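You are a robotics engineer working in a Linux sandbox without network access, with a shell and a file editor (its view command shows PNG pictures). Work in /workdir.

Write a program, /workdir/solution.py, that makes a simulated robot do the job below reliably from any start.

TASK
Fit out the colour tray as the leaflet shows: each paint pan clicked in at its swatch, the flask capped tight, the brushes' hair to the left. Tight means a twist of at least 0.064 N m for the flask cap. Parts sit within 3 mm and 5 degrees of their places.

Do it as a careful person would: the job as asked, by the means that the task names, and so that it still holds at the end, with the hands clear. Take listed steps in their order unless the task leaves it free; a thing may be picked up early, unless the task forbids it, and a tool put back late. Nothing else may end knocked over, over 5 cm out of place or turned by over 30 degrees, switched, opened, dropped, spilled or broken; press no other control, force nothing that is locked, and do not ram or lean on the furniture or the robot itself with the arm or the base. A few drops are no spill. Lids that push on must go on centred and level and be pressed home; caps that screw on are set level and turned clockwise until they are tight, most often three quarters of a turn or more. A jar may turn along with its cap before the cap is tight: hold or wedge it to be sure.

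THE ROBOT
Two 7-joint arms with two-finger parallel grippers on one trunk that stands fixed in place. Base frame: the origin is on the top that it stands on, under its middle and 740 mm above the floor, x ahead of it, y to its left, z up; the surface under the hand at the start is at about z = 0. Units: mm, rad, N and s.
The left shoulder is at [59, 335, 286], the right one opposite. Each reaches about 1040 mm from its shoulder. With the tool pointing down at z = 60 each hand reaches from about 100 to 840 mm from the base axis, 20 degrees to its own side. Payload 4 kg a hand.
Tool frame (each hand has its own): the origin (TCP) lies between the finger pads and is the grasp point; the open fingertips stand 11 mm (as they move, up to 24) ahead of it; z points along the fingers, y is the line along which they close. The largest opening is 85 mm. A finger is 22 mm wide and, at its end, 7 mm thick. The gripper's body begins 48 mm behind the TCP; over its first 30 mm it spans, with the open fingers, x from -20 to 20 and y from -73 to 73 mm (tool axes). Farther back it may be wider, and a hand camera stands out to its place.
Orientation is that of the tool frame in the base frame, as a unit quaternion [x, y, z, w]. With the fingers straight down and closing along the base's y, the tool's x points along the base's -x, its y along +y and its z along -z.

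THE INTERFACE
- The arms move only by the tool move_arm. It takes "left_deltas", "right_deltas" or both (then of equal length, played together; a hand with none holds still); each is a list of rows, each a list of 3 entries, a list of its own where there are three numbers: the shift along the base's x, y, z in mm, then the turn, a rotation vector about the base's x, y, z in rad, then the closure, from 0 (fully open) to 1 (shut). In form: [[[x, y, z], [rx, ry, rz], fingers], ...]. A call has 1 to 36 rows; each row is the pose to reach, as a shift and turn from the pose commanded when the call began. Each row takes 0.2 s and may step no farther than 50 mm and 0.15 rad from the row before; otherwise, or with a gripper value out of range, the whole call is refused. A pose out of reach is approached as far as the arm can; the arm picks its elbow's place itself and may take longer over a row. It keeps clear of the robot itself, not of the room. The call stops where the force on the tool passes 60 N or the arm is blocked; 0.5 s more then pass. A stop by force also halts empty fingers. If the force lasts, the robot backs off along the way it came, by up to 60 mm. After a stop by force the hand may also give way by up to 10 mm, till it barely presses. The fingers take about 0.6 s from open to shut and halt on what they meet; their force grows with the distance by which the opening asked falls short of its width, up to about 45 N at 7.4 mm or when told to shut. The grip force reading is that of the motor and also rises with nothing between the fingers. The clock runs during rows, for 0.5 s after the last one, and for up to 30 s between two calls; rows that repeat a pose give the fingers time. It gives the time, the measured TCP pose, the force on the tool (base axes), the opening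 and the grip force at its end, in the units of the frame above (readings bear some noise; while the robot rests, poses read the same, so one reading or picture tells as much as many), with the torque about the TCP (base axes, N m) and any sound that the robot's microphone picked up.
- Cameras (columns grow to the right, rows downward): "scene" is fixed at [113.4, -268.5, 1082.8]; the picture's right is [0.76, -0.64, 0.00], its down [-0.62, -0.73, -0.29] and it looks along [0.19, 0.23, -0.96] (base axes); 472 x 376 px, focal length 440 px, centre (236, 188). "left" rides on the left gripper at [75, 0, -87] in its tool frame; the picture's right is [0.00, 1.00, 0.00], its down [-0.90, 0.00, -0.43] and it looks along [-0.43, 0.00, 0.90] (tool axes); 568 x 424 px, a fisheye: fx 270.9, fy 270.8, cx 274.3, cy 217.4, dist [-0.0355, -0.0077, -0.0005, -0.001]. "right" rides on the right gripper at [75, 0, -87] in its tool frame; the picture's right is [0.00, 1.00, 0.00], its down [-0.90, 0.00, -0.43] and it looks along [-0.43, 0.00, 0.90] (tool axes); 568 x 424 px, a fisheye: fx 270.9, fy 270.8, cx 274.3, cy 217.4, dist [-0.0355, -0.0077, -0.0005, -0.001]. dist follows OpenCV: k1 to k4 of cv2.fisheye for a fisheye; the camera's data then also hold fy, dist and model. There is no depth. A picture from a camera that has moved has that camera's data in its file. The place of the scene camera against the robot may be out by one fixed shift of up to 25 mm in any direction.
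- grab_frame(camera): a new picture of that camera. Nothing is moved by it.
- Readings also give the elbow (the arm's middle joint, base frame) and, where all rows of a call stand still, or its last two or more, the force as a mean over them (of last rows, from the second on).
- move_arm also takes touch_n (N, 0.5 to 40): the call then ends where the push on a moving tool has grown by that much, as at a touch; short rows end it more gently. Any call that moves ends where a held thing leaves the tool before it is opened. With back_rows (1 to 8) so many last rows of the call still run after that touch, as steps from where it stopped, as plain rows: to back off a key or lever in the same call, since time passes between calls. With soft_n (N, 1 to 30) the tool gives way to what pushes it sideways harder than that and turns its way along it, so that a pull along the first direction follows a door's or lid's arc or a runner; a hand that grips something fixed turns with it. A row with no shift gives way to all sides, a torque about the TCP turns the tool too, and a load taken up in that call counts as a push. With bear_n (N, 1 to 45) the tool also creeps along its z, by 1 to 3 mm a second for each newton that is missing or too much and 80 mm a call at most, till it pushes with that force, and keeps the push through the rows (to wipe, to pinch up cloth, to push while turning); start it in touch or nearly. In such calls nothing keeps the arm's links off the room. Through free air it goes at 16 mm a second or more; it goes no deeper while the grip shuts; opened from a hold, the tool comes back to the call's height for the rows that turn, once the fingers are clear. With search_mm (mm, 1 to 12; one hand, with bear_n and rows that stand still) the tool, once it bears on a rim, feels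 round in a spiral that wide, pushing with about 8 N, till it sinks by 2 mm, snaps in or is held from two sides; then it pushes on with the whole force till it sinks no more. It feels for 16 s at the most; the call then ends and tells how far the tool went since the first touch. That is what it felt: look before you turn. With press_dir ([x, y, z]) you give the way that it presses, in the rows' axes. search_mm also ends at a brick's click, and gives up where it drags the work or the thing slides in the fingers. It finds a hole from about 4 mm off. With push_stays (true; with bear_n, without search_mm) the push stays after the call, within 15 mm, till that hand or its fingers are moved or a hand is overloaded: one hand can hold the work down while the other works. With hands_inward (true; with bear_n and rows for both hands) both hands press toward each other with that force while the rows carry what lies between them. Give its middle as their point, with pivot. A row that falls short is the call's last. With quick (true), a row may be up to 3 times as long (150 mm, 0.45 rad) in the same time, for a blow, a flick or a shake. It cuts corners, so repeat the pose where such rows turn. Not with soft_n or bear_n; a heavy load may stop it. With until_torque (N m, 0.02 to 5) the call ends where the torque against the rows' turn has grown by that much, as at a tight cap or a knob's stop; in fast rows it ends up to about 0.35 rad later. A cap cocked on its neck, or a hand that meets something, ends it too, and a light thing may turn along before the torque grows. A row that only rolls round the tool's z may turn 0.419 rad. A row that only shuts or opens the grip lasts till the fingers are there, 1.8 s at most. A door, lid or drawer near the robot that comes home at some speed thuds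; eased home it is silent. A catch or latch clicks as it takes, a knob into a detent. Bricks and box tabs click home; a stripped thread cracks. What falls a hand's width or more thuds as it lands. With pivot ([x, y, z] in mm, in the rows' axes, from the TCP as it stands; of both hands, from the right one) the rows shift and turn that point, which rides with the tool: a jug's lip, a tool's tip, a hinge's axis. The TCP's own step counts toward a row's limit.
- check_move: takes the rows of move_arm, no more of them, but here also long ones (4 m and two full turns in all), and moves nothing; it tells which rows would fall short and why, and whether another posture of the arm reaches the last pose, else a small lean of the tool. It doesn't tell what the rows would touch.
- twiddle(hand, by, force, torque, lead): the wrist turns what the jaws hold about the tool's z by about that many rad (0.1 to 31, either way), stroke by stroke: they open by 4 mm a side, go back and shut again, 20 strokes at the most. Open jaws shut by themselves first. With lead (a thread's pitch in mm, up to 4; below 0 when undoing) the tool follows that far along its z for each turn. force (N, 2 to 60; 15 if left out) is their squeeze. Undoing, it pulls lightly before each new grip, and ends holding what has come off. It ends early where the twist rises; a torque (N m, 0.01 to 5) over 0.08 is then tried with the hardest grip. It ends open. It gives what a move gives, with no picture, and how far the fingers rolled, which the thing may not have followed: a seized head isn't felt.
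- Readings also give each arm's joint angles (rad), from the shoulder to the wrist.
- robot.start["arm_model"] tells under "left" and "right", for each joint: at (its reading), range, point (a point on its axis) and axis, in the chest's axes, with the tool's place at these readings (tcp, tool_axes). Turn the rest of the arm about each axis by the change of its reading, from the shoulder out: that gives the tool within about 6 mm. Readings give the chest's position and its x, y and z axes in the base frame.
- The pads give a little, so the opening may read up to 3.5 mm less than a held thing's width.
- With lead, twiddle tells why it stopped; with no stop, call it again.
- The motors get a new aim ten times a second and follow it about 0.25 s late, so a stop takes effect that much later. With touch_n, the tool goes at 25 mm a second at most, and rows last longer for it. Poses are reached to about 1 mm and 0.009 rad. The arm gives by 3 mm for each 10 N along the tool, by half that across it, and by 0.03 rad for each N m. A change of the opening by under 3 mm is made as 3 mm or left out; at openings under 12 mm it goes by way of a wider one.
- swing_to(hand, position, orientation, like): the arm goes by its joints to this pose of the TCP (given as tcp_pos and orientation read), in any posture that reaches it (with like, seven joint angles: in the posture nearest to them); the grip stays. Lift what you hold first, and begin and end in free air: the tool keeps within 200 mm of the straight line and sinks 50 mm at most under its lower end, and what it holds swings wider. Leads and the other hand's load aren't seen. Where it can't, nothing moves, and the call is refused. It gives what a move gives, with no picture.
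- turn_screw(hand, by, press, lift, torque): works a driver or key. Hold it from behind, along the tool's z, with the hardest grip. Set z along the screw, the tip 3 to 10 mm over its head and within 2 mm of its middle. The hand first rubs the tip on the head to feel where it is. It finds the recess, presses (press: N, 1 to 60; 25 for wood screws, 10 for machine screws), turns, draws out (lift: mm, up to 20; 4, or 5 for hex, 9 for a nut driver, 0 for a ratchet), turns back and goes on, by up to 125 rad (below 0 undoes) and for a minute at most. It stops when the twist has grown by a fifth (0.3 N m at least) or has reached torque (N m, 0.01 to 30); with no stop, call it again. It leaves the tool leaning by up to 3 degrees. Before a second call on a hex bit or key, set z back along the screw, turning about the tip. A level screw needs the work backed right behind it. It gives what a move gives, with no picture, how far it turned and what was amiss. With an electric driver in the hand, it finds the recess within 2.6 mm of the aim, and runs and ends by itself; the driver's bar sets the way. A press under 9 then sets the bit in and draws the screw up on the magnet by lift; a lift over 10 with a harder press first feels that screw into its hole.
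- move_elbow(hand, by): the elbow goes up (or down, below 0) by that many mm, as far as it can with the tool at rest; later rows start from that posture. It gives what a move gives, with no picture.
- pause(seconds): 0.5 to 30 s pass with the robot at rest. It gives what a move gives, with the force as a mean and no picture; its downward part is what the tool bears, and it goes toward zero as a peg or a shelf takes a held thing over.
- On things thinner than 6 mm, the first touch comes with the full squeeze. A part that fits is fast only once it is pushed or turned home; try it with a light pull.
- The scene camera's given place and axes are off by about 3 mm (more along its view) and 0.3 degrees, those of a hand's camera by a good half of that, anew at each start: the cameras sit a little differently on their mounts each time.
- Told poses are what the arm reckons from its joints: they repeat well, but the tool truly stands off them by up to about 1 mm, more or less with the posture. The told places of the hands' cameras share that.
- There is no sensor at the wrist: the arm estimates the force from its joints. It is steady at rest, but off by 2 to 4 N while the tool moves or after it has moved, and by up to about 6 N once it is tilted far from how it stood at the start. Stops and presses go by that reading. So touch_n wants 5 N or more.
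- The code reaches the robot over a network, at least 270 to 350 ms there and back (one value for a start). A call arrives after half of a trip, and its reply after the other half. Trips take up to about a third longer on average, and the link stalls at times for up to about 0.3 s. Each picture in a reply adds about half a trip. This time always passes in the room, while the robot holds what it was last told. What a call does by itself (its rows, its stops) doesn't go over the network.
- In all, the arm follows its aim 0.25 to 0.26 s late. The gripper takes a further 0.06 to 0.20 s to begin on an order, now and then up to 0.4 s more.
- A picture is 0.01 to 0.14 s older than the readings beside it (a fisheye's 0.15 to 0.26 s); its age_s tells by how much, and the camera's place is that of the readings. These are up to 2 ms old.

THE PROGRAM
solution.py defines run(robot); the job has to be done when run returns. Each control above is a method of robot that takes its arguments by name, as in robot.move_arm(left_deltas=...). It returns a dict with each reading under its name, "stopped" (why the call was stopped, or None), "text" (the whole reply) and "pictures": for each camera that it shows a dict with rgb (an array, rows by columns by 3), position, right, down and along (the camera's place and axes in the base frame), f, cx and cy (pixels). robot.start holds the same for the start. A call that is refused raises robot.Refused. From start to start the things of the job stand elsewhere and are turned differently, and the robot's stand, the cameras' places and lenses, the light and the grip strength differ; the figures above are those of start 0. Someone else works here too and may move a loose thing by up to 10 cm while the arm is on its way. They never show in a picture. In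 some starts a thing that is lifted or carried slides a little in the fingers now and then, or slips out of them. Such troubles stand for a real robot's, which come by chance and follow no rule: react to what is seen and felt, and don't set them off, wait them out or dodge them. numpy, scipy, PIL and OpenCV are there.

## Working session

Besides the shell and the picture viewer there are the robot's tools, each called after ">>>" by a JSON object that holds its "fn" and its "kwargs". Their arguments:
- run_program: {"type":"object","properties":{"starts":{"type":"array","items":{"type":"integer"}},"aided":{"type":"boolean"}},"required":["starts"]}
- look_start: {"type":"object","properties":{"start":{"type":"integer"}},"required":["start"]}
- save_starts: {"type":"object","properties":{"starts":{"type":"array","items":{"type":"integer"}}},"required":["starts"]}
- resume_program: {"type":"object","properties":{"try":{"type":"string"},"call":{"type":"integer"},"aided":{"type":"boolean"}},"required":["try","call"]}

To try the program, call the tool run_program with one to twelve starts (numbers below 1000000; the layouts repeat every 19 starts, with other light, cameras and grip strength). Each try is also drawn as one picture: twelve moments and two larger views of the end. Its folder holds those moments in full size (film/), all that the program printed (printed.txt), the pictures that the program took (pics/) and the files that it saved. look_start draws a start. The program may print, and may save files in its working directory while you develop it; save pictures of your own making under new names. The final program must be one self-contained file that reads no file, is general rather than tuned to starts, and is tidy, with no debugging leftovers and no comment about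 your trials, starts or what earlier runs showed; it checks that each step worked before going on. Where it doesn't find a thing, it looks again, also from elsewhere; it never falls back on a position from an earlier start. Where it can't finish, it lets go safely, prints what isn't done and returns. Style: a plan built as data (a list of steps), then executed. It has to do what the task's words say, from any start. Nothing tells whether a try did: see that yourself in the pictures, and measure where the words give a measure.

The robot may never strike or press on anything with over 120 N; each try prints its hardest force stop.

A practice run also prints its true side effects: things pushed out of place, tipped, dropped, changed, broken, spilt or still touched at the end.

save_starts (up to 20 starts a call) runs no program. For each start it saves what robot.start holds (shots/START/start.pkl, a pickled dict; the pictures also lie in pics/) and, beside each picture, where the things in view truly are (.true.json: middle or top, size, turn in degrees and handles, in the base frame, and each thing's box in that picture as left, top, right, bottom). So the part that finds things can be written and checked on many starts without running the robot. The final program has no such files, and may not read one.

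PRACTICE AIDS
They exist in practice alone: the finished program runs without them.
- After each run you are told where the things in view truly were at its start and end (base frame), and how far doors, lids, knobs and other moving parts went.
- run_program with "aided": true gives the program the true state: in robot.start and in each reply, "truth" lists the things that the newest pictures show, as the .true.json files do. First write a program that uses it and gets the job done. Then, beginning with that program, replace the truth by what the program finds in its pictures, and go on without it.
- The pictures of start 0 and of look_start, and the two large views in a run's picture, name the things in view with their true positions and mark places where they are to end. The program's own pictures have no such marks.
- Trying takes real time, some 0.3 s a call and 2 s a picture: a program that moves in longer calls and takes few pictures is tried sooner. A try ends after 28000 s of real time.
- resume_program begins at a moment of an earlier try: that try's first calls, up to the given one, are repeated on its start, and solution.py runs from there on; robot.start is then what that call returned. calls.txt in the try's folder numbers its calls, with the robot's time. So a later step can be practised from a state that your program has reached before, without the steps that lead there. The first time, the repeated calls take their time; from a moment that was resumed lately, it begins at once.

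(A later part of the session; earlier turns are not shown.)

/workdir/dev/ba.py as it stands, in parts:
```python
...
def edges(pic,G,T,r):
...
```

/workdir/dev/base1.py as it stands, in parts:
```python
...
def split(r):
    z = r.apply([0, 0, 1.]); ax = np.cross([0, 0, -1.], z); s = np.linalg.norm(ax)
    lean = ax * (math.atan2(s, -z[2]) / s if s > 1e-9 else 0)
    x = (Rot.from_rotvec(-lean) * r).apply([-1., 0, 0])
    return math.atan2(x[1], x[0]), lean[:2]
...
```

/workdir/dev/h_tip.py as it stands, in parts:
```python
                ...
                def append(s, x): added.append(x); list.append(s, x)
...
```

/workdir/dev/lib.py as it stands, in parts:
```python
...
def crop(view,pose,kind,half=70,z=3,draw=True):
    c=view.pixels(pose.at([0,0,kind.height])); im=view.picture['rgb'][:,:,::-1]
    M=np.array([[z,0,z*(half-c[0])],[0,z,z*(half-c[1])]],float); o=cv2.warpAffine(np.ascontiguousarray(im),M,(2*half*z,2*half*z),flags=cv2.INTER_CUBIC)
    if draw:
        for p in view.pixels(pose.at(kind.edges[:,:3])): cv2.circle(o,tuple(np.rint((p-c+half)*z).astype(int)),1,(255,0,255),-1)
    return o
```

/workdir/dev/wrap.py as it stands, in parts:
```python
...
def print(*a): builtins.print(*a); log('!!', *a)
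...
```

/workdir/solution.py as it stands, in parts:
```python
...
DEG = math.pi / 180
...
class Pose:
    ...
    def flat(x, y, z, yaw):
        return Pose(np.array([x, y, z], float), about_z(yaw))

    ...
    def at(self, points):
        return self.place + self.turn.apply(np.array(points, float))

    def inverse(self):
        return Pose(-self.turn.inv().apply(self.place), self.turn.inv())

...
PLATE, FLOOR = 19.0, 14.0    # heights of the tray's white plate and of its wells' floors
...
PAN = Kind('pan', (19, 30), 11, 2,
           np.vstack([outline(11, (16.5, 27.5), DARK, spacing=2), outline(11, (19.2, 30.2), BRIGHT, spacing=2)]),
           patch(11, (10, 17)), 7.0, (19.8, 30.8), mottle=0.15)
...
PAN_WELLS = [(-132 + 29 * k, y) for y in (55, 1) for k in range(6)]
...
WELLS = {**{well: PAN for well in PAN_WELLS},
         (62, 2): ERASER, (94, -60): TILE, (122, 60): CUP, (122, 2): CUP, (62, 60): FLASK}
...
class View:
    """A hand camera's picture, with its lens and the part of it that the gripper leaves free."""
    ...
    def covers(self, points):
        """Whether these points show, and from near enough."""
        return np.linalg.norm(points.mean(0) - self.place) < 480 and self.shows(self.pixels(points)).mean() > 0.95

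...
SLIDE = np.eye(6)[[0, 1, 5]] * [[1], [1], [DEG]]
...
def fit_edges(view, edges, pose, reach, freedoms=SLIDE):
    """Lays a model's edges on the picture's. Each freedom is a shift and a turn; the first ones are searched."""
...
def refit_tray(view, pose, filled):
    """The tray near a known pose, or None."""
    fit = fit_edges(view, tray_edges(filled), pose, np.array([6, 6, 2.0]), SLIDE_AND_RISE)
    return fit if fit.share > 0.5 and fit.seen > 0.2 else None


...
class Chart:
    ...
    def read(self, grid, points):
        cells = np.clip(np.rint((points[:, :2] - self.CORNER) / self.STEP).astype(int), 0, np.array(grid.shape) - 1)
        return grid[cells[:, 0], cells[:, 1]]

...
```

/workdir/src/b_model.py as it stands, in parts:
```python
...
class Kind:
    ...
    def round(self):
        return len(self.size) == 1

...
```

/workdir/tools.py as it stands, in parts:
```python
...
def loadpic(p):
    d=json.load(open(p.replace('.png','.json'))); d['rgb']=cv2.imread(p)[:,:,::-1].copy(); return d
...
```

>>> {"fn": "run_program", "kwargs": {"starts": [5001,5002,5003,5004,5005,5006,5007,5008,5009]}}

```text
start 5001: the program ran to its end; ended at 654 s after 341 calls; force stops 0; side effects: none; picture: runs/055_start5001/film.png
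truly, at the start (base frame, mm): colour tray middle [346.0, -140.0, 17.0], turned -91.0 degrees; square water flask middle [325.0, -355.0, 26.0], turned -96.0 degrees; brass dipper cup middle [490.0, -262.0, 14.0], turned -28.0 degrees; brass dipper cup middle [372.0, -415.0, 14.0], turned 60.0 degrees; putty eraser middle [126.0, -210.0, 8.0], turned 89.0 degrees; china mixing tile middle [455.0, -402.0, 8.0], turned 76.0 degrees; red pocket brush middle [519.0, -130.0, 16.0], turned -90.0 degrees; blue pocket brush middle [482.0, -130.0, 16.0], turned -90.0 degrees; yellow paint pan middle [259.0, 50.0, 6.0], turned -95.0 degrees; orange paint pan middle [107.0, 89.0, 6.0], turned -27.0 degrees; red paint pan middle [514.0, 77.0, 6.0], turned -71.0 degrees; pink paint pan middle [373.0, 137.0, 6.0], turned -111.0 degrees; purple paint pan middle [486.0, 176.0, 6.0], turned -47.0 degrees; blue paint pan middle [190.0, -23.0, 6.0], turned -90.0 degrees; teal paint pan middle [327.0, 185.0, 6.0], turned 110.0 degrees; green paint pan middle [436.0, 109.0, 6.0], turned -99.0 degrees
truly, at the end (base frame, mm): colour tray middle [338.0, -133.0, 17.0], turned -90.0 degrees; square water flask middle [399.0, -195.0, 40.0], turned -92.0 degrees; brass dipper cup middle [341.0, -255.0, 28.0], turned 16.0 degrees; brass dipper cup middle [399.0, -255.0, 29.0], turned 104.0 degrees; putty eraser middle [341.0, -195.0, 22.0], turned 90.0 degrees; china mixing tile middle [279.0, -228.0, 22.0], turned 91.0 degrees; red pocket brush middle [288.0, -79.0, 29.0], turned -90.0 degrees; blue pocket brush middle [259.0, -80.0, 29.0], turned -90.0 degrees; yellow paint pan middle [392.0, -1.0, 20.0], turned -89.0 degrees; orange paint pan middle [393.0, -30.0, 20.0], turned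 89.0 degrees; red paint pan middle [393.0, -59.0, 20.0], turned -90.0 degrees; pink paint pan middle [393.0, -88.0, 20.0], turned -90.0 degrees; purple paint pan middle [393.0, -117.0, 20.0], turned -90.0 degrees; blue paint pan middle [393.0, -146.0, 20.0], turned -90.0 degrees; teal paint pan middle [338.0, -1.0, 20.0], turned 91.0 degrees; green paint pan middle [339.0, -30.0, 20.0], turned 89.0 degrees
green pan: it is not where it was seen; trying again

start 5002: the program ran to its end; ended at 959 s after 527 calls; force stops 1, the hardest at 60 N; side effects: none; picture: runs/055_start5002/film.png
truly, at the start (base frame, mm): colour tray middle [238.0, -30.0, 17.0], turned -90.0 degrees; square water flask middle [12.0, -111.0, 26.0], turned -174.0 degrees; brass dipper cup middle [411.0, -358.0, 14.0], turned 147.0 degrees; brass dipper cup middle [150.0, -458.0, 14.0], turned 155.0 degrees; putty eraser middle [199.0, -253.0, 8.0], turned 40.0 degrees; china mixing tile middle [296.0, -339.0, 8.0], turned 92.0 degrees; red pocket brush middle [411.0, -61.0, 16.0], turned -93.0 degrees; blue pocket brush middle [374.0, -59.0, 16.0], turned -93.0 degrees; yellow paint pan middle [346.0, 208.0, 6.0], turned -105.0 degrees; orange paint pan middle [-11.0, 280.0, 6.0], turned 132.0 degrees; red paint pan middle [400.0, 106.0, 6.0], turned 160.0 degrees; pink paint pan middle [96.0, 177.0, 6.0], turned -120.0 degrees; purple paint pan middle [485.0, 292.0, 6.0], turned 60.0 degrees; blue paint pan middle [156.0, 178.0, 6.0], turned -100.0 degrees; teal paint pan middle [217.0, 229.0, 6.0], turned 23.0 degrees; green paint pan middle [241.0, 286.0, 6.0], turned 147.0 degrees
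truly, at the end (base frame, mm): colour tray middle [237.0, -30.0, 17.0], turned -90.0 degrees; square water flask middle [297.0, -92.0, 40.0], turned 88.0 degrees; brass dipper cup middle [298.0, -152.0, 28.0], turned -145.0 degrees; brass dipper cup middle [240.0, -153.0, 28.0], turned -114.0 degrees; putty eraser middle [239.0, -93.0, 22.0], turned 91.0 degrees; china mixing tile middle [178.0, -125.0, 22.0], turned 91.0 degrees; red pocket brush middle [186.0, 24.0, 29.0], turned -90.0 degrees; blue pocket brush middle [158.0, 23.0, 29.0], turned -90.0 degrees; yellow paint pan middle [291.0, 102.0, 20.0], turned -90.0 degrees; orange paint pan middle [291.0, 73.0, 20.0], turned -90.0 degrees; red paint pan middle [291.0, 44.0, 20.0], turned 90.0 degrees; pink paint pan middle [291.0, 15.0, 20.0], turned 90.0 degrees; purple paint pan middle [292.0, -14.0, 20.0], turned 91.0 degrees; blue paint pan middle [292.0, -43.0, 20.0], turned -90.0 degrees; teal paint pan middle [237.0, 102.0, 20.0], turned -90.0 degrees; green paint pan middle [237.0, 73.0, 20.0], turned 90.0 degrees
orange pan: it slipped out of the fingers; trying again
pink pan: it slipped out of the fingers; trying again
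purple pan: it is not where it was seen; trying again
purple pan: the left hand did not arrive; trying again

start 5003: the program ran to its end; ended at 808 s after 430 calls; force stops 0; side effects: none; picture: runs/055_start5003/film.png
truly, at the start (base frame, mm): colour tray middle [344.0, 29.0, 17.0], turned -88.0 degrees; square water flask middle [257.0, -230.0, 26.0], turned -76.0 degrees; brass dipper cup middle [187.0, 64.0, 14.0], turned 47.0 degrees; brass dipper cup middle [460.0, -241.0, 14.0], turned 146.0 degrees; putty eraser middle [397.0, -206.0, 8.0], turned 78.0 degrees; china mixing tile middle [85.0, -189.0, 8.0], turned 94.0 degrees; red pocket brush middle [519.0, 20.0, 16.0], turned -90.0 degrees; blue pocket brush middle [482.0, 20.0, 16.0], turned -90.0 degrees; yellow paint pan middle [375.0, 274.0, 6.0], turned -94.0 degrees; orange paint pan middle [225.0, 392.0, 6.0], turned -68.0 degrees; red paint pan middle [507.0, 233.0, 6.0], turned -100.0 degrees; pink paint pan middle [293.0, 288.0, 6.0], turned -115.0 degrees; purple paint pan middle [461.0, 401.0, 6.0], turned -162.0 degrees; blue paint pan middle [168.0, 134.0, 6.0], turned 63.0 degrees; teal paint pan middle [302.0, 355.0, 6.0], turned 165.0 degrees; green paint pan middle [447.0, 229.0, 6.0], turned -129.0 degrees
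truly, at the end (base frame, mm): colour tray middle [337.0, 25.0, 17.0], turned -87.0 degrees; square water flask middle [401.0, -33.0, 40.0], turned 91.0 degrees; brass dipper cup middle [404.0, -94.0, 28.0], turned 30.0 degrees; brass dipper cup middle [347.0, -96.0, 28.0], turned 171.0 degrees; putty eraser middle [343.0, -37.0, 22.0], turned 93.0 degrees; china mixing tile middle [283.0, -72.0, 22.0], turned 93.0 degrees; red pocket brush middle [285.0, 77.0, 29.0], turned -87.0 degrees; blue pocket brush middle [256.0, 76.0, 29.0], turned -87.0 degrees; yellow paint pan middle [385.0, 160.0, 20.0], turned -86.0 degrees; orange paint pan middle [386.0, 131.0, 20.0], turned -87.0 degrees; red paint pan middle [388.0, 102.0, 20.0], turned -87.0 degrees; pink paint pan middle [390.0, 73.0, 20.0], turned -87.0 degrees; purple paint pan middle [391.0, 44.0, 20.0], turned 94.0 degrees; blue paint pan middle [393.0, 15.0, 20.0], turned 93.0 degrees; teal paint pan middle [331.0, 157.0, 20.0], turned 93.0 degrees; green paint pan middle [333.0, 128.0, 20.0], turned -86.0 degrees
blue pan: it could not be seated; trying again
mixing tile: it could not be seated; trying again
flask: it slipped out of the fingers; trying again

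start 5004: the program ran to its end; ended at 858 s after 464 calls; force stops 0; side effects: none; picture: runs/055_start5004/film.png
truly, at the start (base frame, mm): colour tray middle [241.0, -28.0, 17.0], turned 180.0 degrees; square water flask middle [304.0, -232.0, 26.0], turned 5.0 degrees; brass dipper cup middle [389.0, -263.0, 14.0], turned -175.0 degrees; brass dipper cup middle [548.0, -466.0, 14.0], turned 74.0 degrees; putty eraser middle [467.0, -134.0, 8.0], turned 45.0 degrees; china mixing tile middle [320.0, -445.0, 8.0], turned 66.0 degrees; red pocket brush middle [514.0, -11.0, 16.0], turned -84.0 degrees; blue pocket brush middle [477.0, -15.0, 16.0], turned -84.0 degrees; yellow paint pan middle [396.0, 205.0, 6.0], turned -125.0 degrees; orange paint pan middle [152.0, 218.0, 6.0], turned 69.0 degrees; red paint pan middle [497.0, 113.0, 6.0], turned -67.0 degrees; pink paint pan middle [246.0, 128.0, 6.0], turned -55.0 degrees; purple paint pan middle [494.0, 248.0, 6.0], turned -10.0 degrees; blue paint pan middle [136.0, 120.0, 6.0], turned 1.0 degrees; teal paint pan middle [191.0, 120.0, 6.0], turned -110.0 degrees; green paint pan middle [467.0, 193.0, 6.0], turned 38.0 degrees
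truly, at the end (base frame, mm): colour tray middle [235.0, -27.0, 17.0], turned 179.0 degrees; square water flask middle [172.0, -86.0, 40.0], turned 87.0 degrees; brass dipper cup middle [112.0, -86.0, 28.0], turned -130.0 degrees; brass dipper cup middle [113.0, -28.0, 28.0], turned 164.0 degrees; putty eraser middle [172.0, -28.0, 22.0], turned 180.0 degrees; china mixing tile middle [142.0, 34.0, 22.0], turned 180.0 degrees; red pocket brush middle [290.0, 22.0, 29.0], turned 179.0 degrees; blue pocket brush middle [290.0, 51.0, 30.0], turned 179.0 degrees; yellow paint pan middle [366.0, -83.0, 20.0], turned 180.0 degrees; orange paint pan middle [337.0, -83.0, 20.0], turned 0.0 degrees; red paint pan middle [308.0, -83.0, 20.0], turned 179.0 degrees; pink paint pan middle [279.0, -82.0, 20.0], turned 179.0 degrees; purple paint pan middle [250.0, -82.0, 20.0], turned 179.0 degrees; blue paint pan middle [221.0, -82.0, 20.0], turned 0.0 degrees; teal paint pan middle [366.0, -29.0, 20.0], turned 180.0 degrees; green paint pan middle [337.0, -29.0, 20.0], turned -1.0 degrees
pink pan: it slipped out of the fingers; trying again
blue pan: it slipped out of the fingers; trying again
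black pan: it slipped out of the fingers; trying again

start 5005: the program ran to its end; ended at 718 s after 402 calls; force stops 0; side effects: none; picture: runs/055_start5005/film.png
truly, at the start (base frame, mm): colour tray middle [338.0, 20.0, 17.0], turned -90.0 degrees; square water flask middle [118.0, -157.0, 26.0], turned -43.0 degrees; brass dipper cup middle [349.0, -204.0, 14.0], turned 25.0 degrees; brass dipper cup middle [223.0, -311.0, 14.0], turned 123.0 degrees; putty eraser middle [500.0, -99.0, 8.0], turned -111.0 degrees; china mixing tile middle [381.0, -396.0, 8.0], turned 164.0 degrees; red pocket brush middle [513.0, 27.0, 16.0], turned -94.0 degrees; blue pocket brush middle [476.0, 30.0, 16.0], turned -94.0 degrees; yellow paint pan middle [488.0, 262.0, 6.0], turned -75.0 degrees; orange paint pan middle [151.0, 381.0, 6.0], turned 60.0 degrees; red paint pan middle [481.0, 173.0, 6.0], turned -86.0 degrees; pink paint pan middle [258.0, 274.0, 6.0], turned -64.0 degrees; purple paint pan middle [520.0, 303.0, 6.0], turned 90.0 degrees; blue paint pan middle [142.0, 86.0, 6.0], turned 23.0 degrees; teal paint pan middle [218.0, 345.0, 6.0], turned 176.0 degrees; green paint pan middle [435.0, 304.0, 6.0], turned -95.0 degrees
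truly, at the end (base frame, mm): colour tray middle [335.0, 23.0, 17.0], turned -89.0 degrees; square water flask middle [395.0, -39.0, 40.0], turned -2.0 degrees; brass dipper cup middle [338.0, -100.0, 28.0], turned 25.0 degrees; brass dipper cup middle [396.0, -99.0, 29.0], turned 169.0 degrees; putty eraser middle [338.0, -39.0, 22.0], turned -89.0 degrees; china mixing tile middle [276.0, -72.0, 22.0], turned -90.0 degrees; red pocket brush middle [285.0, 77.0, 30.0], turned -89.0 degrees; blue pocket brush middle [256.0, 77.0, 29.0], turned -89.0 degrees; yellow paint pan middle [389.0, 155.0, 20.0], turned -90.0 degrees; orange paint pan middle [389.0, 126.0, 20.0], turned 91.0 degrees; red paint pan middle [389.0, 97.0, 20.0], turned -89.0 degrees; pink paint pan middle [389.0, 68.0, 20.0], turned -89.0 degrees; purple paint pan middle [390.0, 39.0, 20.0], turned 91.0 degrees; blue paint pan middle [390.0, 10.0, 20.0], turned 91.0 degrees; teal paint pan middle [335.0, 155.0, 20.0], turned 91.0 degrees; green paint pan middle [335.0, 126.0, 20.0], turned -90.0 degrees
pink pan: it is not where it was seen; trying again

start 5006: the program ran to its end; ended at 678 s after 337 calls; force stops 0; side effects: none; picture: runs/055_start5006/film.png
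truly, at the start (base frame, mm): colour tray middle [340.0, -95.0, 17.0], turned 90.0 degrees; square water flask middle [270.0, -363.0, 26.0], turned -39.0 degrees; brass dipper cup middle [380.0, -337.0, 14.0], turned -96.0 degrees; brass dipper cup middle [458.0, -430.0, 14.0], turned -49.0 degrees; putty eraser middle [176.0, -128.0, 8.0], turned 68.0 degrees; china mixing tile middle [194.0, -477.0, 8.0], turned 159.0 degrees; red pocket brush middle [515.0, -105.0, 16.0], turned -93.0 degrees; blue pocket brush middle [478.0, -103.0, 16.0], turned -93.0 degrees; yellow paint pan middle [492.0, 132.0, 6.0], turned -58.0 degrees; orange paint pan middle [42.0, 99.0, 6.0], turned -46.0 degrees; red paint pan middle [506.0, 68.0, 6.0], turned -69.0 degrees; pink paint pan middle [323.0, 205.0, 6.0], turned -118.0 degrees; purple paint pan middle [465.0, 247.0, 6.0], turned 152.0 degrees; blue paint pan middle [99.0, 34.0, 6.0], turned -26.0 degrees; teal paint pan middle [363.0, 163.0, 6.0], turned 85.0 degrees; green paint pan middle [548.0, 164.0, 6.0], turned -74.0 degrees
truly, at the end (base frame, mm): colour tray middle [338.0, -90.0, 17.0], turned 89.0 degrees; square water flask middle [279.0, -27.0, 40.0], turned -3.0 degrees; brass dipper cup middle [338.0, 32.0, 28.0], turned -52.0 degrees; brass dipper cup middle [280.0, 34.0, 28.0], turned 17.0 degrees; putty eraser middle [337.0, -28.0, 22.0], turned 88.0 degrees; china mixing tile middle [399.0, 2.0, 22.0], turned 89.0 degrees; red pocket brush middle [387.0, -147.0, 30.0], turned 89.0 degrees; blue pocket brush middle [415.0, -146.0, 29.0], turned 89.0 degrees; yellow paint pan middle [280.0, -221.0, 20.0], turned -91.0 degrees; orange paint pan middle [281.0, -192.0, 20.0], turned 89.0 degrees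; red paint pan middle [281.0, -163.0, 20.0], turned -91.0 degrees; pink paint pan middle [282.0, -134.0, 20.0], turned -91.0 degrees; purple paint pan middle [282.0, -105.0, 20.0], turned 89.0 degrees; blue paint pan middle [283.0, -76.0, 20.0], turned -92.0 degrees; teal paint pan middle [334.0, -222.0, 20.0], turned 89.0 degrees; green paint pan middle [335.0, -193.0, 20.0], turned -91.0 degrees

start 5007: the program ran to its end; ended at 891 s after 425 calls; force stops 0; side effects: none; picture: runs/055_start5007/film.png
truly, at the start (base frame, mm): colour tray middle [331.0, -150.0, 17.0], turned -92.0 degrees; square water flask middle [93.0, -142.0, 26.0], turned -162.0 degrees; brass dipper cup middle [490.0, -345.0, 14.0], turned 55.0 degrees; brass dipper cup middle [196.0, -432.0, 14.0], turned -60.0 degrees; putty eraser middle [341.0, -448.0, 8.0], turned 22.0 degrees; china mixing tile middle [533.0, -457.0, 8.0], turned -47.0 degrees; red pocket brush middle [510.0, -119.0, 16.0], turned -91.0 degrees; blue pocket brush middle [473.0, -118.0, 16.0], turned -91.0 degrees; yellow paint pan middle [260.0, 41.0, 6.0], turned -103.0 degrees; orange paint pan middle [190.0, 214.0, 6.0], turned 167.0 degrees; red paint pan middle [506.0, -12.0, 6.0], turned -116.0 degrees; pink paint pan middle [335.0, 142.0, 6.0], turned 78.0 degrees; purple paint pan middle [520.0, 92.0, 6.0], turned -88.0 degrees; blue paint pan middle [97.0, 16.0, 6.0], turned 157.0 degrees; teal paint pan middle [240.0, 177.0, 6.0], turned -31.0 degrees; green paint pan middle [449.0, 159.0, 6.0], turned -98.0 degrees
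truly, at the end (base frame, mm): colour tray middle [321.0, -149.0, 17.0], turned -92.0 degrees; square water flask middle [379.0, -212.0, 40.0], turned -94.0 degrees; brass dipper cup middle [320.0, -270.0, 28.0], turned 52.0 degrees; brass dipper cup middle [378.0, -272.0, 28.0], turned 140.0 degrees; putty eraser middle [321.0, -210.0, 22.0], turned 88.0 degrees; china mixing tile middle [258.0, -240.0, 22.0], turned 89.0 degrees; red pocket brush middle [272.0, -93.0, 29.0], turned -92.0 degrees; blue pocket brush middle [244.0, -92.0, 29.0], turned -92.0 degrees; yellow paint pan middle [380.0, -18.0, 20.0], turned -92.0 degrees; orange paint pan middle [379.0, -47.0, 20.0], turned 88.0 degrees; red paint pan middle [378.0, -76.0, 20.0], turned -92.0 degrees; pink paint pan middle [377.0, -105.0, 20.0], turned -91.0 degrees; purple paint pan middle [376.0, -134.0, 20.0], turned -91.0 degrees; blue paint pan middle [376.0, -163.0, 20.0], turned 89.0 degrees; teal paint pan middle [326.0, -17.0, 20.0], turned -92.0 degrees; green paint pan middle [325.0, -46.0, 20.0], turned -92.0 degrees
buff pan: it slipped out of the fingers; trying again
mixing tile: it slipped out of the fingers; trying again
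flask: it could not be seated; trying again
Not done: buff pan (it lies in its well, but no click was heard)

start 5008: the program ran to its end; ended at 675 s after 335 calls; force stops 0; side effects: none; picture: runs/055_start5008/film.png
truly, at the start (base frame, mm): colour tray middle [259.0, -21.0, 17.0], turned 1.0 degrees; square water flask middle [217.0, -248.0, 26.0], turned 13.0 degrees; brass dipper cup middle [351.0, -174.0, 14.0], turned -58.0 degrees; brass dipper cup middle [392.0, -260.0, 14.0], turned 126.0 degrees; putty eraser middle [196.0, -179.0, 8.0], turned 52.0 degrees; china mixing tile middle [546.0, -371.0, 8.0], turned 48.0 degrees; red pocket brush middle [499.0, -80.0, 16.0], turned -83.0 degrees; blue pocket brush middle [462.0, -84.0, 16.0], turned -83.0 degrees; yellow paint pan middle [374.0, 167.0, 6.0], turned -103.0 degrees; orange paint pan middle [104.0, 140.0, 6.0], turned 15.0 degrees; red paint pan middle [466.0, 123.0, 6.0], turned -59.0 degrees; pink paint pan middle [236.0, 191.0, 6.0], turned -137.0 degrees; purple paint pan middle [570.0, 188.0, 6.0], turned -8.0 degrees; blue paint pan middle [229.0, 122.0, 6.0], turned 154.0 degrees; teal paint pan middle [287.0, 206.0, 6.0], turned -117.0 degrees; green paint pan middle [485.0, 207.0, 6.0], turned -102.0 degrees
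truly, at the end (base frame, mm): colour tray middle [257.0, -21.0, 17.0], turned 1.0 degrees; square water flask middle [318.0, 40.0, 40.0], turned -1.0 degrees; brass dipper cup middle [380.0, -17.0, 28.0], turned -50.0 degrees; brass dipper cup middle [378.0, 41.0, 28.0], turned 172.0 degrees; putty eraser middle [319.0, -18.0, 22.0], turned 1.0 degrees; china mixing tile middle [353.0, -78.0, 22.0], turned -179.0 degrees; red pocket brush middle [205.0, -72.0, 29.0], turned 1.0 degrees; blue pocket brush middle [205.0, -100.0, 29.0], turned 1.0 degrees; yellow paint pan middle [124.0, 31.0, 20.0], turned -179.0 degrees; orange paint pan middle [153.0, 32.0, 20.0], turned 1.0 degrees; red paint pan middle [182.0, 33.0, 20.0], turned 1.0 degrees; pink paint pan middle [211.0, 33.0, 20.0], turned -179.0 degrees; purple paint pan middle [240.0, 34.0, 20.0], turned 1.0 degrees; blue paint pan middle [269.0, 34.0, 20.0], turned -179.0 degrees; teal paint pan middle [125.0, -23.0, 20.0], turned -179.0 degrees; green paint pan middle [154.0, -22.0, 20.0], turned -179.0 degrees
back cup: it could not be seated; trying again

start 5009: the program ran to its end; ended at 864 s after 459 calls; force stops 0; side effects: none; picture: runs/055_start5009/film.png
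truly, at the start (base frame, mm): colour tray middle [242.0, -96.0, 17.0], turned -90.0 degrees; square water flask middle [-27.0, -106.0, 26.0], turned -45.0 degrees; brass dipper cup middle [301.0, -319.0, 14.0], turned -92.0 degrees; brass dipper cup middle [484.0, -338.0, 14.0], turned 24.0 degrees; putty eraser middle [407.0, -242.0, 8.0], turned 77.0 degrees; china mixing tile middle [132.0, -494.0, 8.0], turned 26.0 degrees; red pocket brush middle [410.0, -80.0, 16.0], turned -91.0 degrees; blue pocket brush middle [373.0, -79.0, 16.0], turned -91.0 degrees; yellow paint pan middle [374.0, 81.0, 6.0], turned 103.0 degrees; orange paint pan middle [-1.0, 218.0, 6.0], turned 139.0 degrees; red paint pan middle [276.0, 189.0, 6.0], turned -80.0 degrees; pink paint pan middle [169.0, 126.0, 6.0], turned -143.0 degrees; purple paint pan middle [447.0, 249.0, 6.0], turned -59.0 degrees; blue paint pan middle [99.0, 82.0, 6.0], turned 108.0 degrees; teal paint pan middle [155.0, 211.0, 6.0], turned 28.0 degrees; green paint pan middle [361.0, 203.0, 6.0], turned 70.0 degrees
truly, at the end (base frame, mm): colour tray middle [244.0, -101.0, 17.0], turned -91.0 degrees; square water flask middle [303.0, -164.0, 40.0], turned -93.0 degrees; brass dipper cup middle [244.0, -222.0, 28.0], turned -26.0 degrees; brass dipper cup middle [302.0, -224.0, 28.0], turned -141.0 degrees; putty eraser middle [245.0, -163.0, 22.0], turned -91.0 degrees; china mixing tile middle [183.0, -193.0, 22.0], turned -91.0 degrees; red pocket brush middle [194.0, -46.0, 29.0], turned -91.0 degrees; blue pocket brush middle [166.0, -46.0, 29.0], turned -91.0 degrees; yellow paint pan middle [301.0, 30.0, 20.0], turned 89.0 degrees; orange paint pan middle [300.0, 1.0, 20.0], turned -91.0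 degrees; red paint pan middle [300.0, -28.0, 20.0], turned -91.0 degrees; pink paint pan middle [300.0, -57.0, 20.0], turned 89.0 degrees; purple paint pan middle [299.0, -86.0, 20.0], turned -91.0 degrees; blue paint pan middle [299.0, -115.0, 20.0], turned 89.0 degrees; teal paint pan middle [247.0, 31.0, 20.0], turned -91.0 degrees; green paint pan middle [246.0, 2.0, 20.0], turned 90.0 degrees
grey pan: it slipped out of the fingers; trying again
```

```bash
cd /workdir && cat > /tmp/v.py <<'EOF'
import math
rows={5000:((344,-12,-87),(292,40),(263,38)),5001:((338,-133,-90),(288,-79),(259,-80)),5002:((237,-30,-90),(186,24),(158,23)),5003:((337,25,-87),(285,77),(256,76)),5004:((235,-27,179),(290,22),(290,51)),5005:((335,23,-89),(285,77),(256,77)),5006:((338,-90,89),(387,-147),(415,-146)),5007:((321,-149,-92),(272,-93),(244,-92)),5008:((257,-21,1),(205,-72),(205,-100)),5009:((244,-101,-91),(194,-46),(166,-46))}
for n,((x,y,a),*bs) in rows.items():
    c,s=math.cos(math.radians(a)),math.sin(math.radians(a))
    print(n,[(round(c*(p-x)+s*(q-y),1),round(-s*(p-x)+c*(q-y),1)) for p,q in bs])
EOF
python /tmp/v.py; cat dev/endview.py; timeout 200 python dev/endview.py 055; ls runs/055_start5007; grep -n -i -E "snap|pop|click" runs/055_start5007/calls.txt | cut -c1-200 | head -30; head -c 600 runs/055_start5007/calls.txt
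```

```text
5000 [(-54.7, -49.2), (-54.2, -78.3)]
5001 [(-54.0, -50.0), (-53.0, -79.0)]
5002 [(-54.0, -51.0), (-53.0, -79.0)]
5003 [(-54.7, -49.2), (-55.2, -78.2)]
5004 [(-54.1, -50.0), (-53.6, -78.9)]
5005 [(-54.9, -49.0), (-55.4, -78.0)]
5006 [(-56.1, -50.0), (-54.6, -78.0)]
5007 [(-54.3, -50.9), (-54.3, -78.9)]
5008 [(-52.9, -50.1), (-53.4, -78.1)]
5009 [(-54.1, -51.0), (-53.6, -78.9)]
# dev/endview.py RUNPREFIX...: for each run the last hand picture of the tray from above + the film's last frame
exec(open('dev/lib.py').read())
rows=[]
for pat in sys.argv[1:]:
  for d in sorted(glob.glob('runs/'+pat+'*')):
    ps=[p for p in sorted(glob.glob(d+'/pics/*.png'),key=lambda p:int(os.path.basename(p).split('_')[0])) if 'scene' not in p]
    filled=list(WELLS); best=None
    for p in ps[::-1][:5]:
        v=View(loadpic(p),12,np.zeros(6)); f=find_tray(v,filled)
        if f and (best is None or f.seen*f.share>best[0]): best=(f.seen*f.share,v,f)
    _,v,f=best; x,y=np.meshgrid(np.arange(-165,165,.8),np.arange(100,-100,-.8))
    P=Pose.flat(*f.pose.place[:2],0,f.pose.yaw).at(np.dstack([x,y,0*x+25]).reshape(-1,3)).reshape(*x.shape,3)
    a=v.sample(v.pixels(P)).clip(0,255).astype(np.uint8)[...,::-1].copy()
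    fr=cv2.imread(sorted(glob.glob(d+'/film/*.png'))[-1])
    hs=cv2.cvtColor(fr,cv2.COLOR_BGR2HSV); m=((hs[...,1]>130)&(hs[...,2]>150)&(hs[...,0]>40)&(hs[...,0]<150)).astype(np.float32)
    _,_,_,(cx,cy)=cv2.minMaxLoc(cv2.GaussianBlur(m,(0,0),20))
    b=cv2.resize(cv2.getRectSubPix(fr,(170,170),(cx+15,cy)),(250,250),interpolation=cv2.INTER_CUBIC)
    o=np.hstack([a,b]); cv2.putText(o,d.split('start')[1],(3,14),0,.5,(0,255,0),2); rows.append(o)
if len(rows)%2: rows.append(rows[0]*0)
cv2.imwrite('v/a.png',np.vstack([np.hstack(rows[k:k+2]) for k in range(0,len(rows),2)]))
calls.txt
film
film.png
pics
printed.txt
solution.py
1 0.2 s check_move
2 3.1 s move_arm
3 5.4 s check_move
4 11.1 s move_arm
5 14.9 s move_arm
6 15.3 s grab_frame
7 16.0 s check_move
8 18.1 s move_arm
9 18.6 s grab_frame
10 19.2 s check_move
11 20.9 s move_arm
12 23.0 s move_arm
13 23.5 s grab_frame
14 25.2 s check_move
15 27.0 s move_arm
16 28.5 s move_arm
17 28.9 s grab_frame
18 30.8 s check_move
19 34.7 s move_arm
20 35.2 s grab_frame
21 37.4 s check_move
22 39.8 s move_arm
23 41.1 s check_move
24 43.8 s move_arm
25 44.2 s grab_frame
26 44.9 s check_move
27 47.0 s move_arm
28 47.5 s grab_frame
29 48.2 s check_move
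30 49.8 s move_arm
31 51.8 
```

```bash
cd /workdir && timeout 200 python dev/endview.py 054 055
```

```text
(no output)
```

View /workdir/v/a.png

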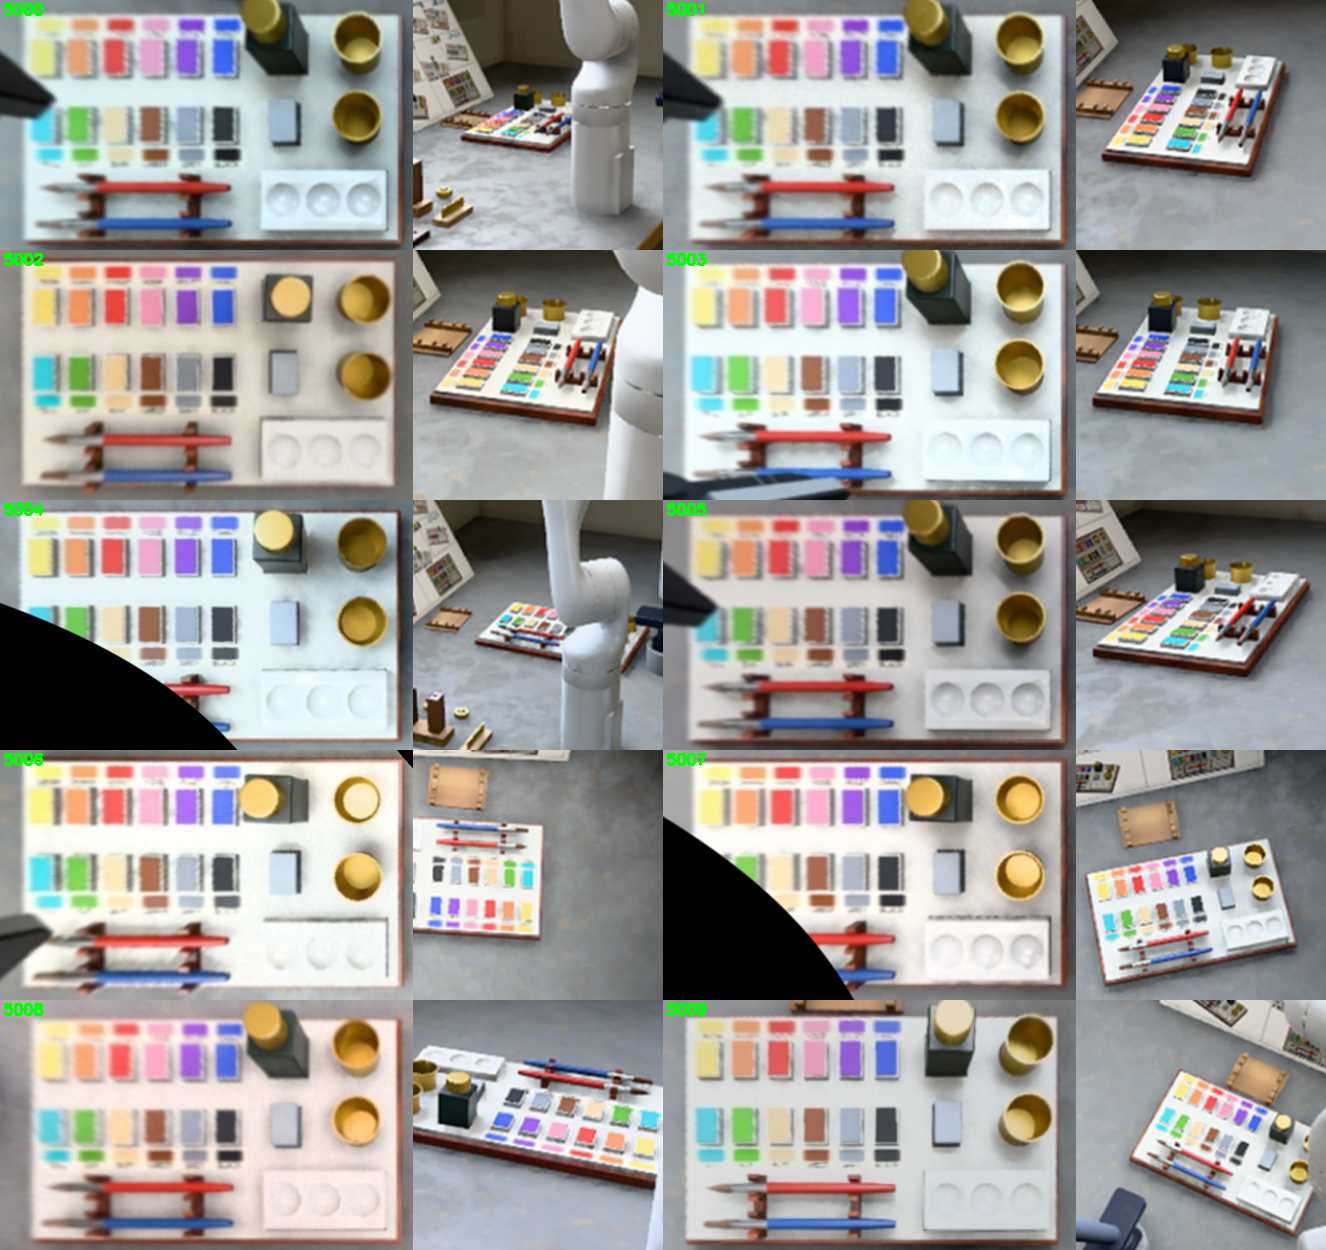

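```bash
cd /workdir && cat > /tmp/p.py <<'EOF'
exec(open('dev/lib.py').read())
d='runs/055_start5007'
ps=[p for p in sorted(glob.glob(d+'/pics/*.png'),key=lambda p:int(os.path.basename(p).split('_')[0])) if 'scene' not in p]
print([os.path.basename(p)[:5] for p in ps])
out=[]
for p in ps[::-1][:10]:
    v=View(loadpic(p),85,np.zeros(6)); f=refit_tray(v,Pose.flat(321,-149,0,-92*DEG),list(WELLS))
    if not f: continue
    tray=Pose.flat(*f.pose.place[:2],0,f.pose.yaw); hs=[]
    for w in PAN_WELLS[6:]:
        pose=tray*Pose.flat(*w,FLOOR,0)
        if not v.covers(pose.at(PAN.edges[:,:3])): hs.append(None); continue
        g=fit_edges(v,PAN.edges,pose,np.array([2,2,2.]),SLIDE); hs.append(tuple(np.round(tray.inverse().at(g.pose.place)[:2]-w,1)))
    print(os.path.basename(p), np.round(tray.inverse().at(v.place)), [h and (float(h[0]),float(h[1])) for h in hs])
    if hs[2]: out.append(crop(v,tray*Pose.flat(*PAN_WELLS[8],FLOOR,0),PAN,55,4,False))
cv2.imwrite('v/a.png',np.vstack([np.hstack(out[:3]),np.hstack(out[3:6])]))
EOF
timeout 120 python /tmp/p.py; cmp solution.py runs/055_start5007/solution.py && cmp solution.py runs/054_start5000/solution.py && echo same
```

```text
['000_l', '000_r', '008_r', '012_r', '016_r', '021_r', '026_r', '032_l', '036_l', '041_l', '045_l', '049_l', '053_l', '059_l', '071_r', '077_r', '084_r', '090_r', '099_r', '105_r', '111_r', '116_r', '125_r', '137_r', '143_r', '150_r', '156_r', '163_r', '168_r', '176_r', '185_r', '188_r', '192_r', '195_r', '198_r', '203_r', '209_r', '222_r', '228_r', '236_r', '241_r', '248_r', '253_r', '259_r', '264_r', '271_r', '286_l', '295_l', '299_l', '303_l', '306_l', '310_l', '314_l', '319_l', '327_l', '340_r', '345_r', '350_r', '355_r', '364_l', '369_l', '381_l', '386_l', '392_l', '403_l', '408_l', '419_l', '424_l',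 '429_l', '434_l', '440_l', '445_l', '448_l', '452_l', '455_l', '460_r', '463_r', '466_r', '469_r', '472_r']
472_right.png [149.  47. 260.] [None, None, None, (3.1, 0.6), (2.6, 0.5), (2.2, 0.6)]
469_right.png [152. -66. 261.] [None, None, (3.6, -0.2), (3.2, -0.7), (2.6, -0.7), (2.3, -0.8)]
466_right.png [ 39. -70. 260.] [None, None, None, None, None, (0.3, -0.8)]
463_right.png [ 34.  46. 261.] [None, None, None, None, None, (0.2, 0.4)]
460_right.png [ 93. -10. 261.] [None, None, None, None, None, (1.2, -0.1)]
455_left.png [ -3.  48. 260.] [(0.7, 0.4), (0.4, 0.4), (0.3, 0.3), (0.2, 0.3), (-0.3, 0.1), (-0.2, 0.3)]
452_left.png [ -1. -68. 261.] [(0.4, -0.3), (-0.1, -0.3), (-0.3, 0.2), (-0.4, -0.4), (-0.3, -0.4), (-0.4, -0.5)]
448_left.png [-115.  -69.  259.] [(-0.6, -0.5), (-0.1, -0.5), (0.1, 0.2), (-0.7, -0.6), (-0.9, -0.5), (-1.1, -0.5)]
445_left.png [-117.   45.  261.] [(-0.0, 0.2), (-0.5, 0.0), (0.3, 0.2), (-0.8, 0.2), (-0.8, -0.1), (-1.3, 0.2)]
440_left.png [-60. -13. 260.] [(0.1, 0.1), (0.1, -0.2), (-0.1, 0.7), (-0.6, -0.3), (-0.4, -0.2), (-0.9, -0.3)]
same
```

View /workdir/v/a.png

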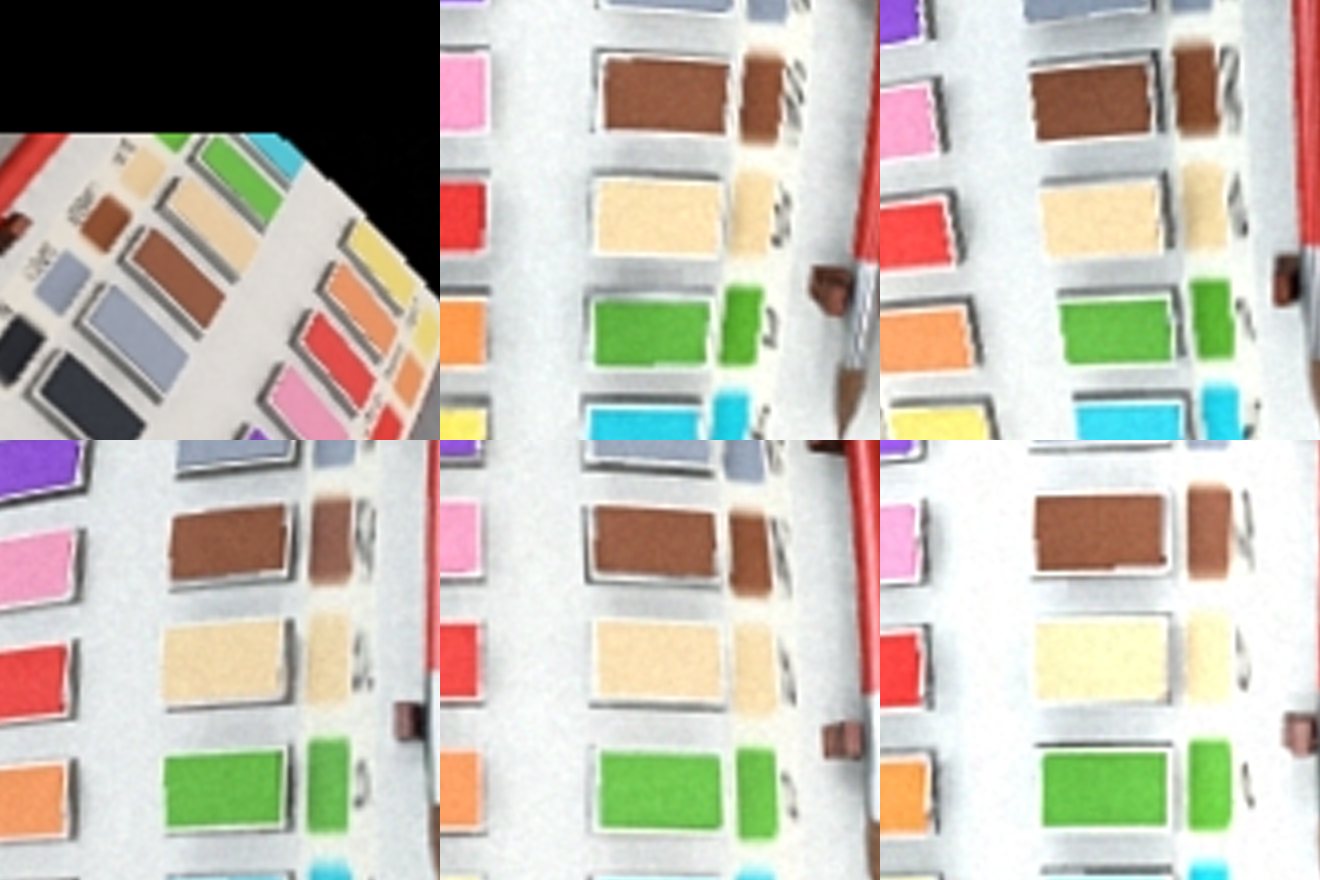

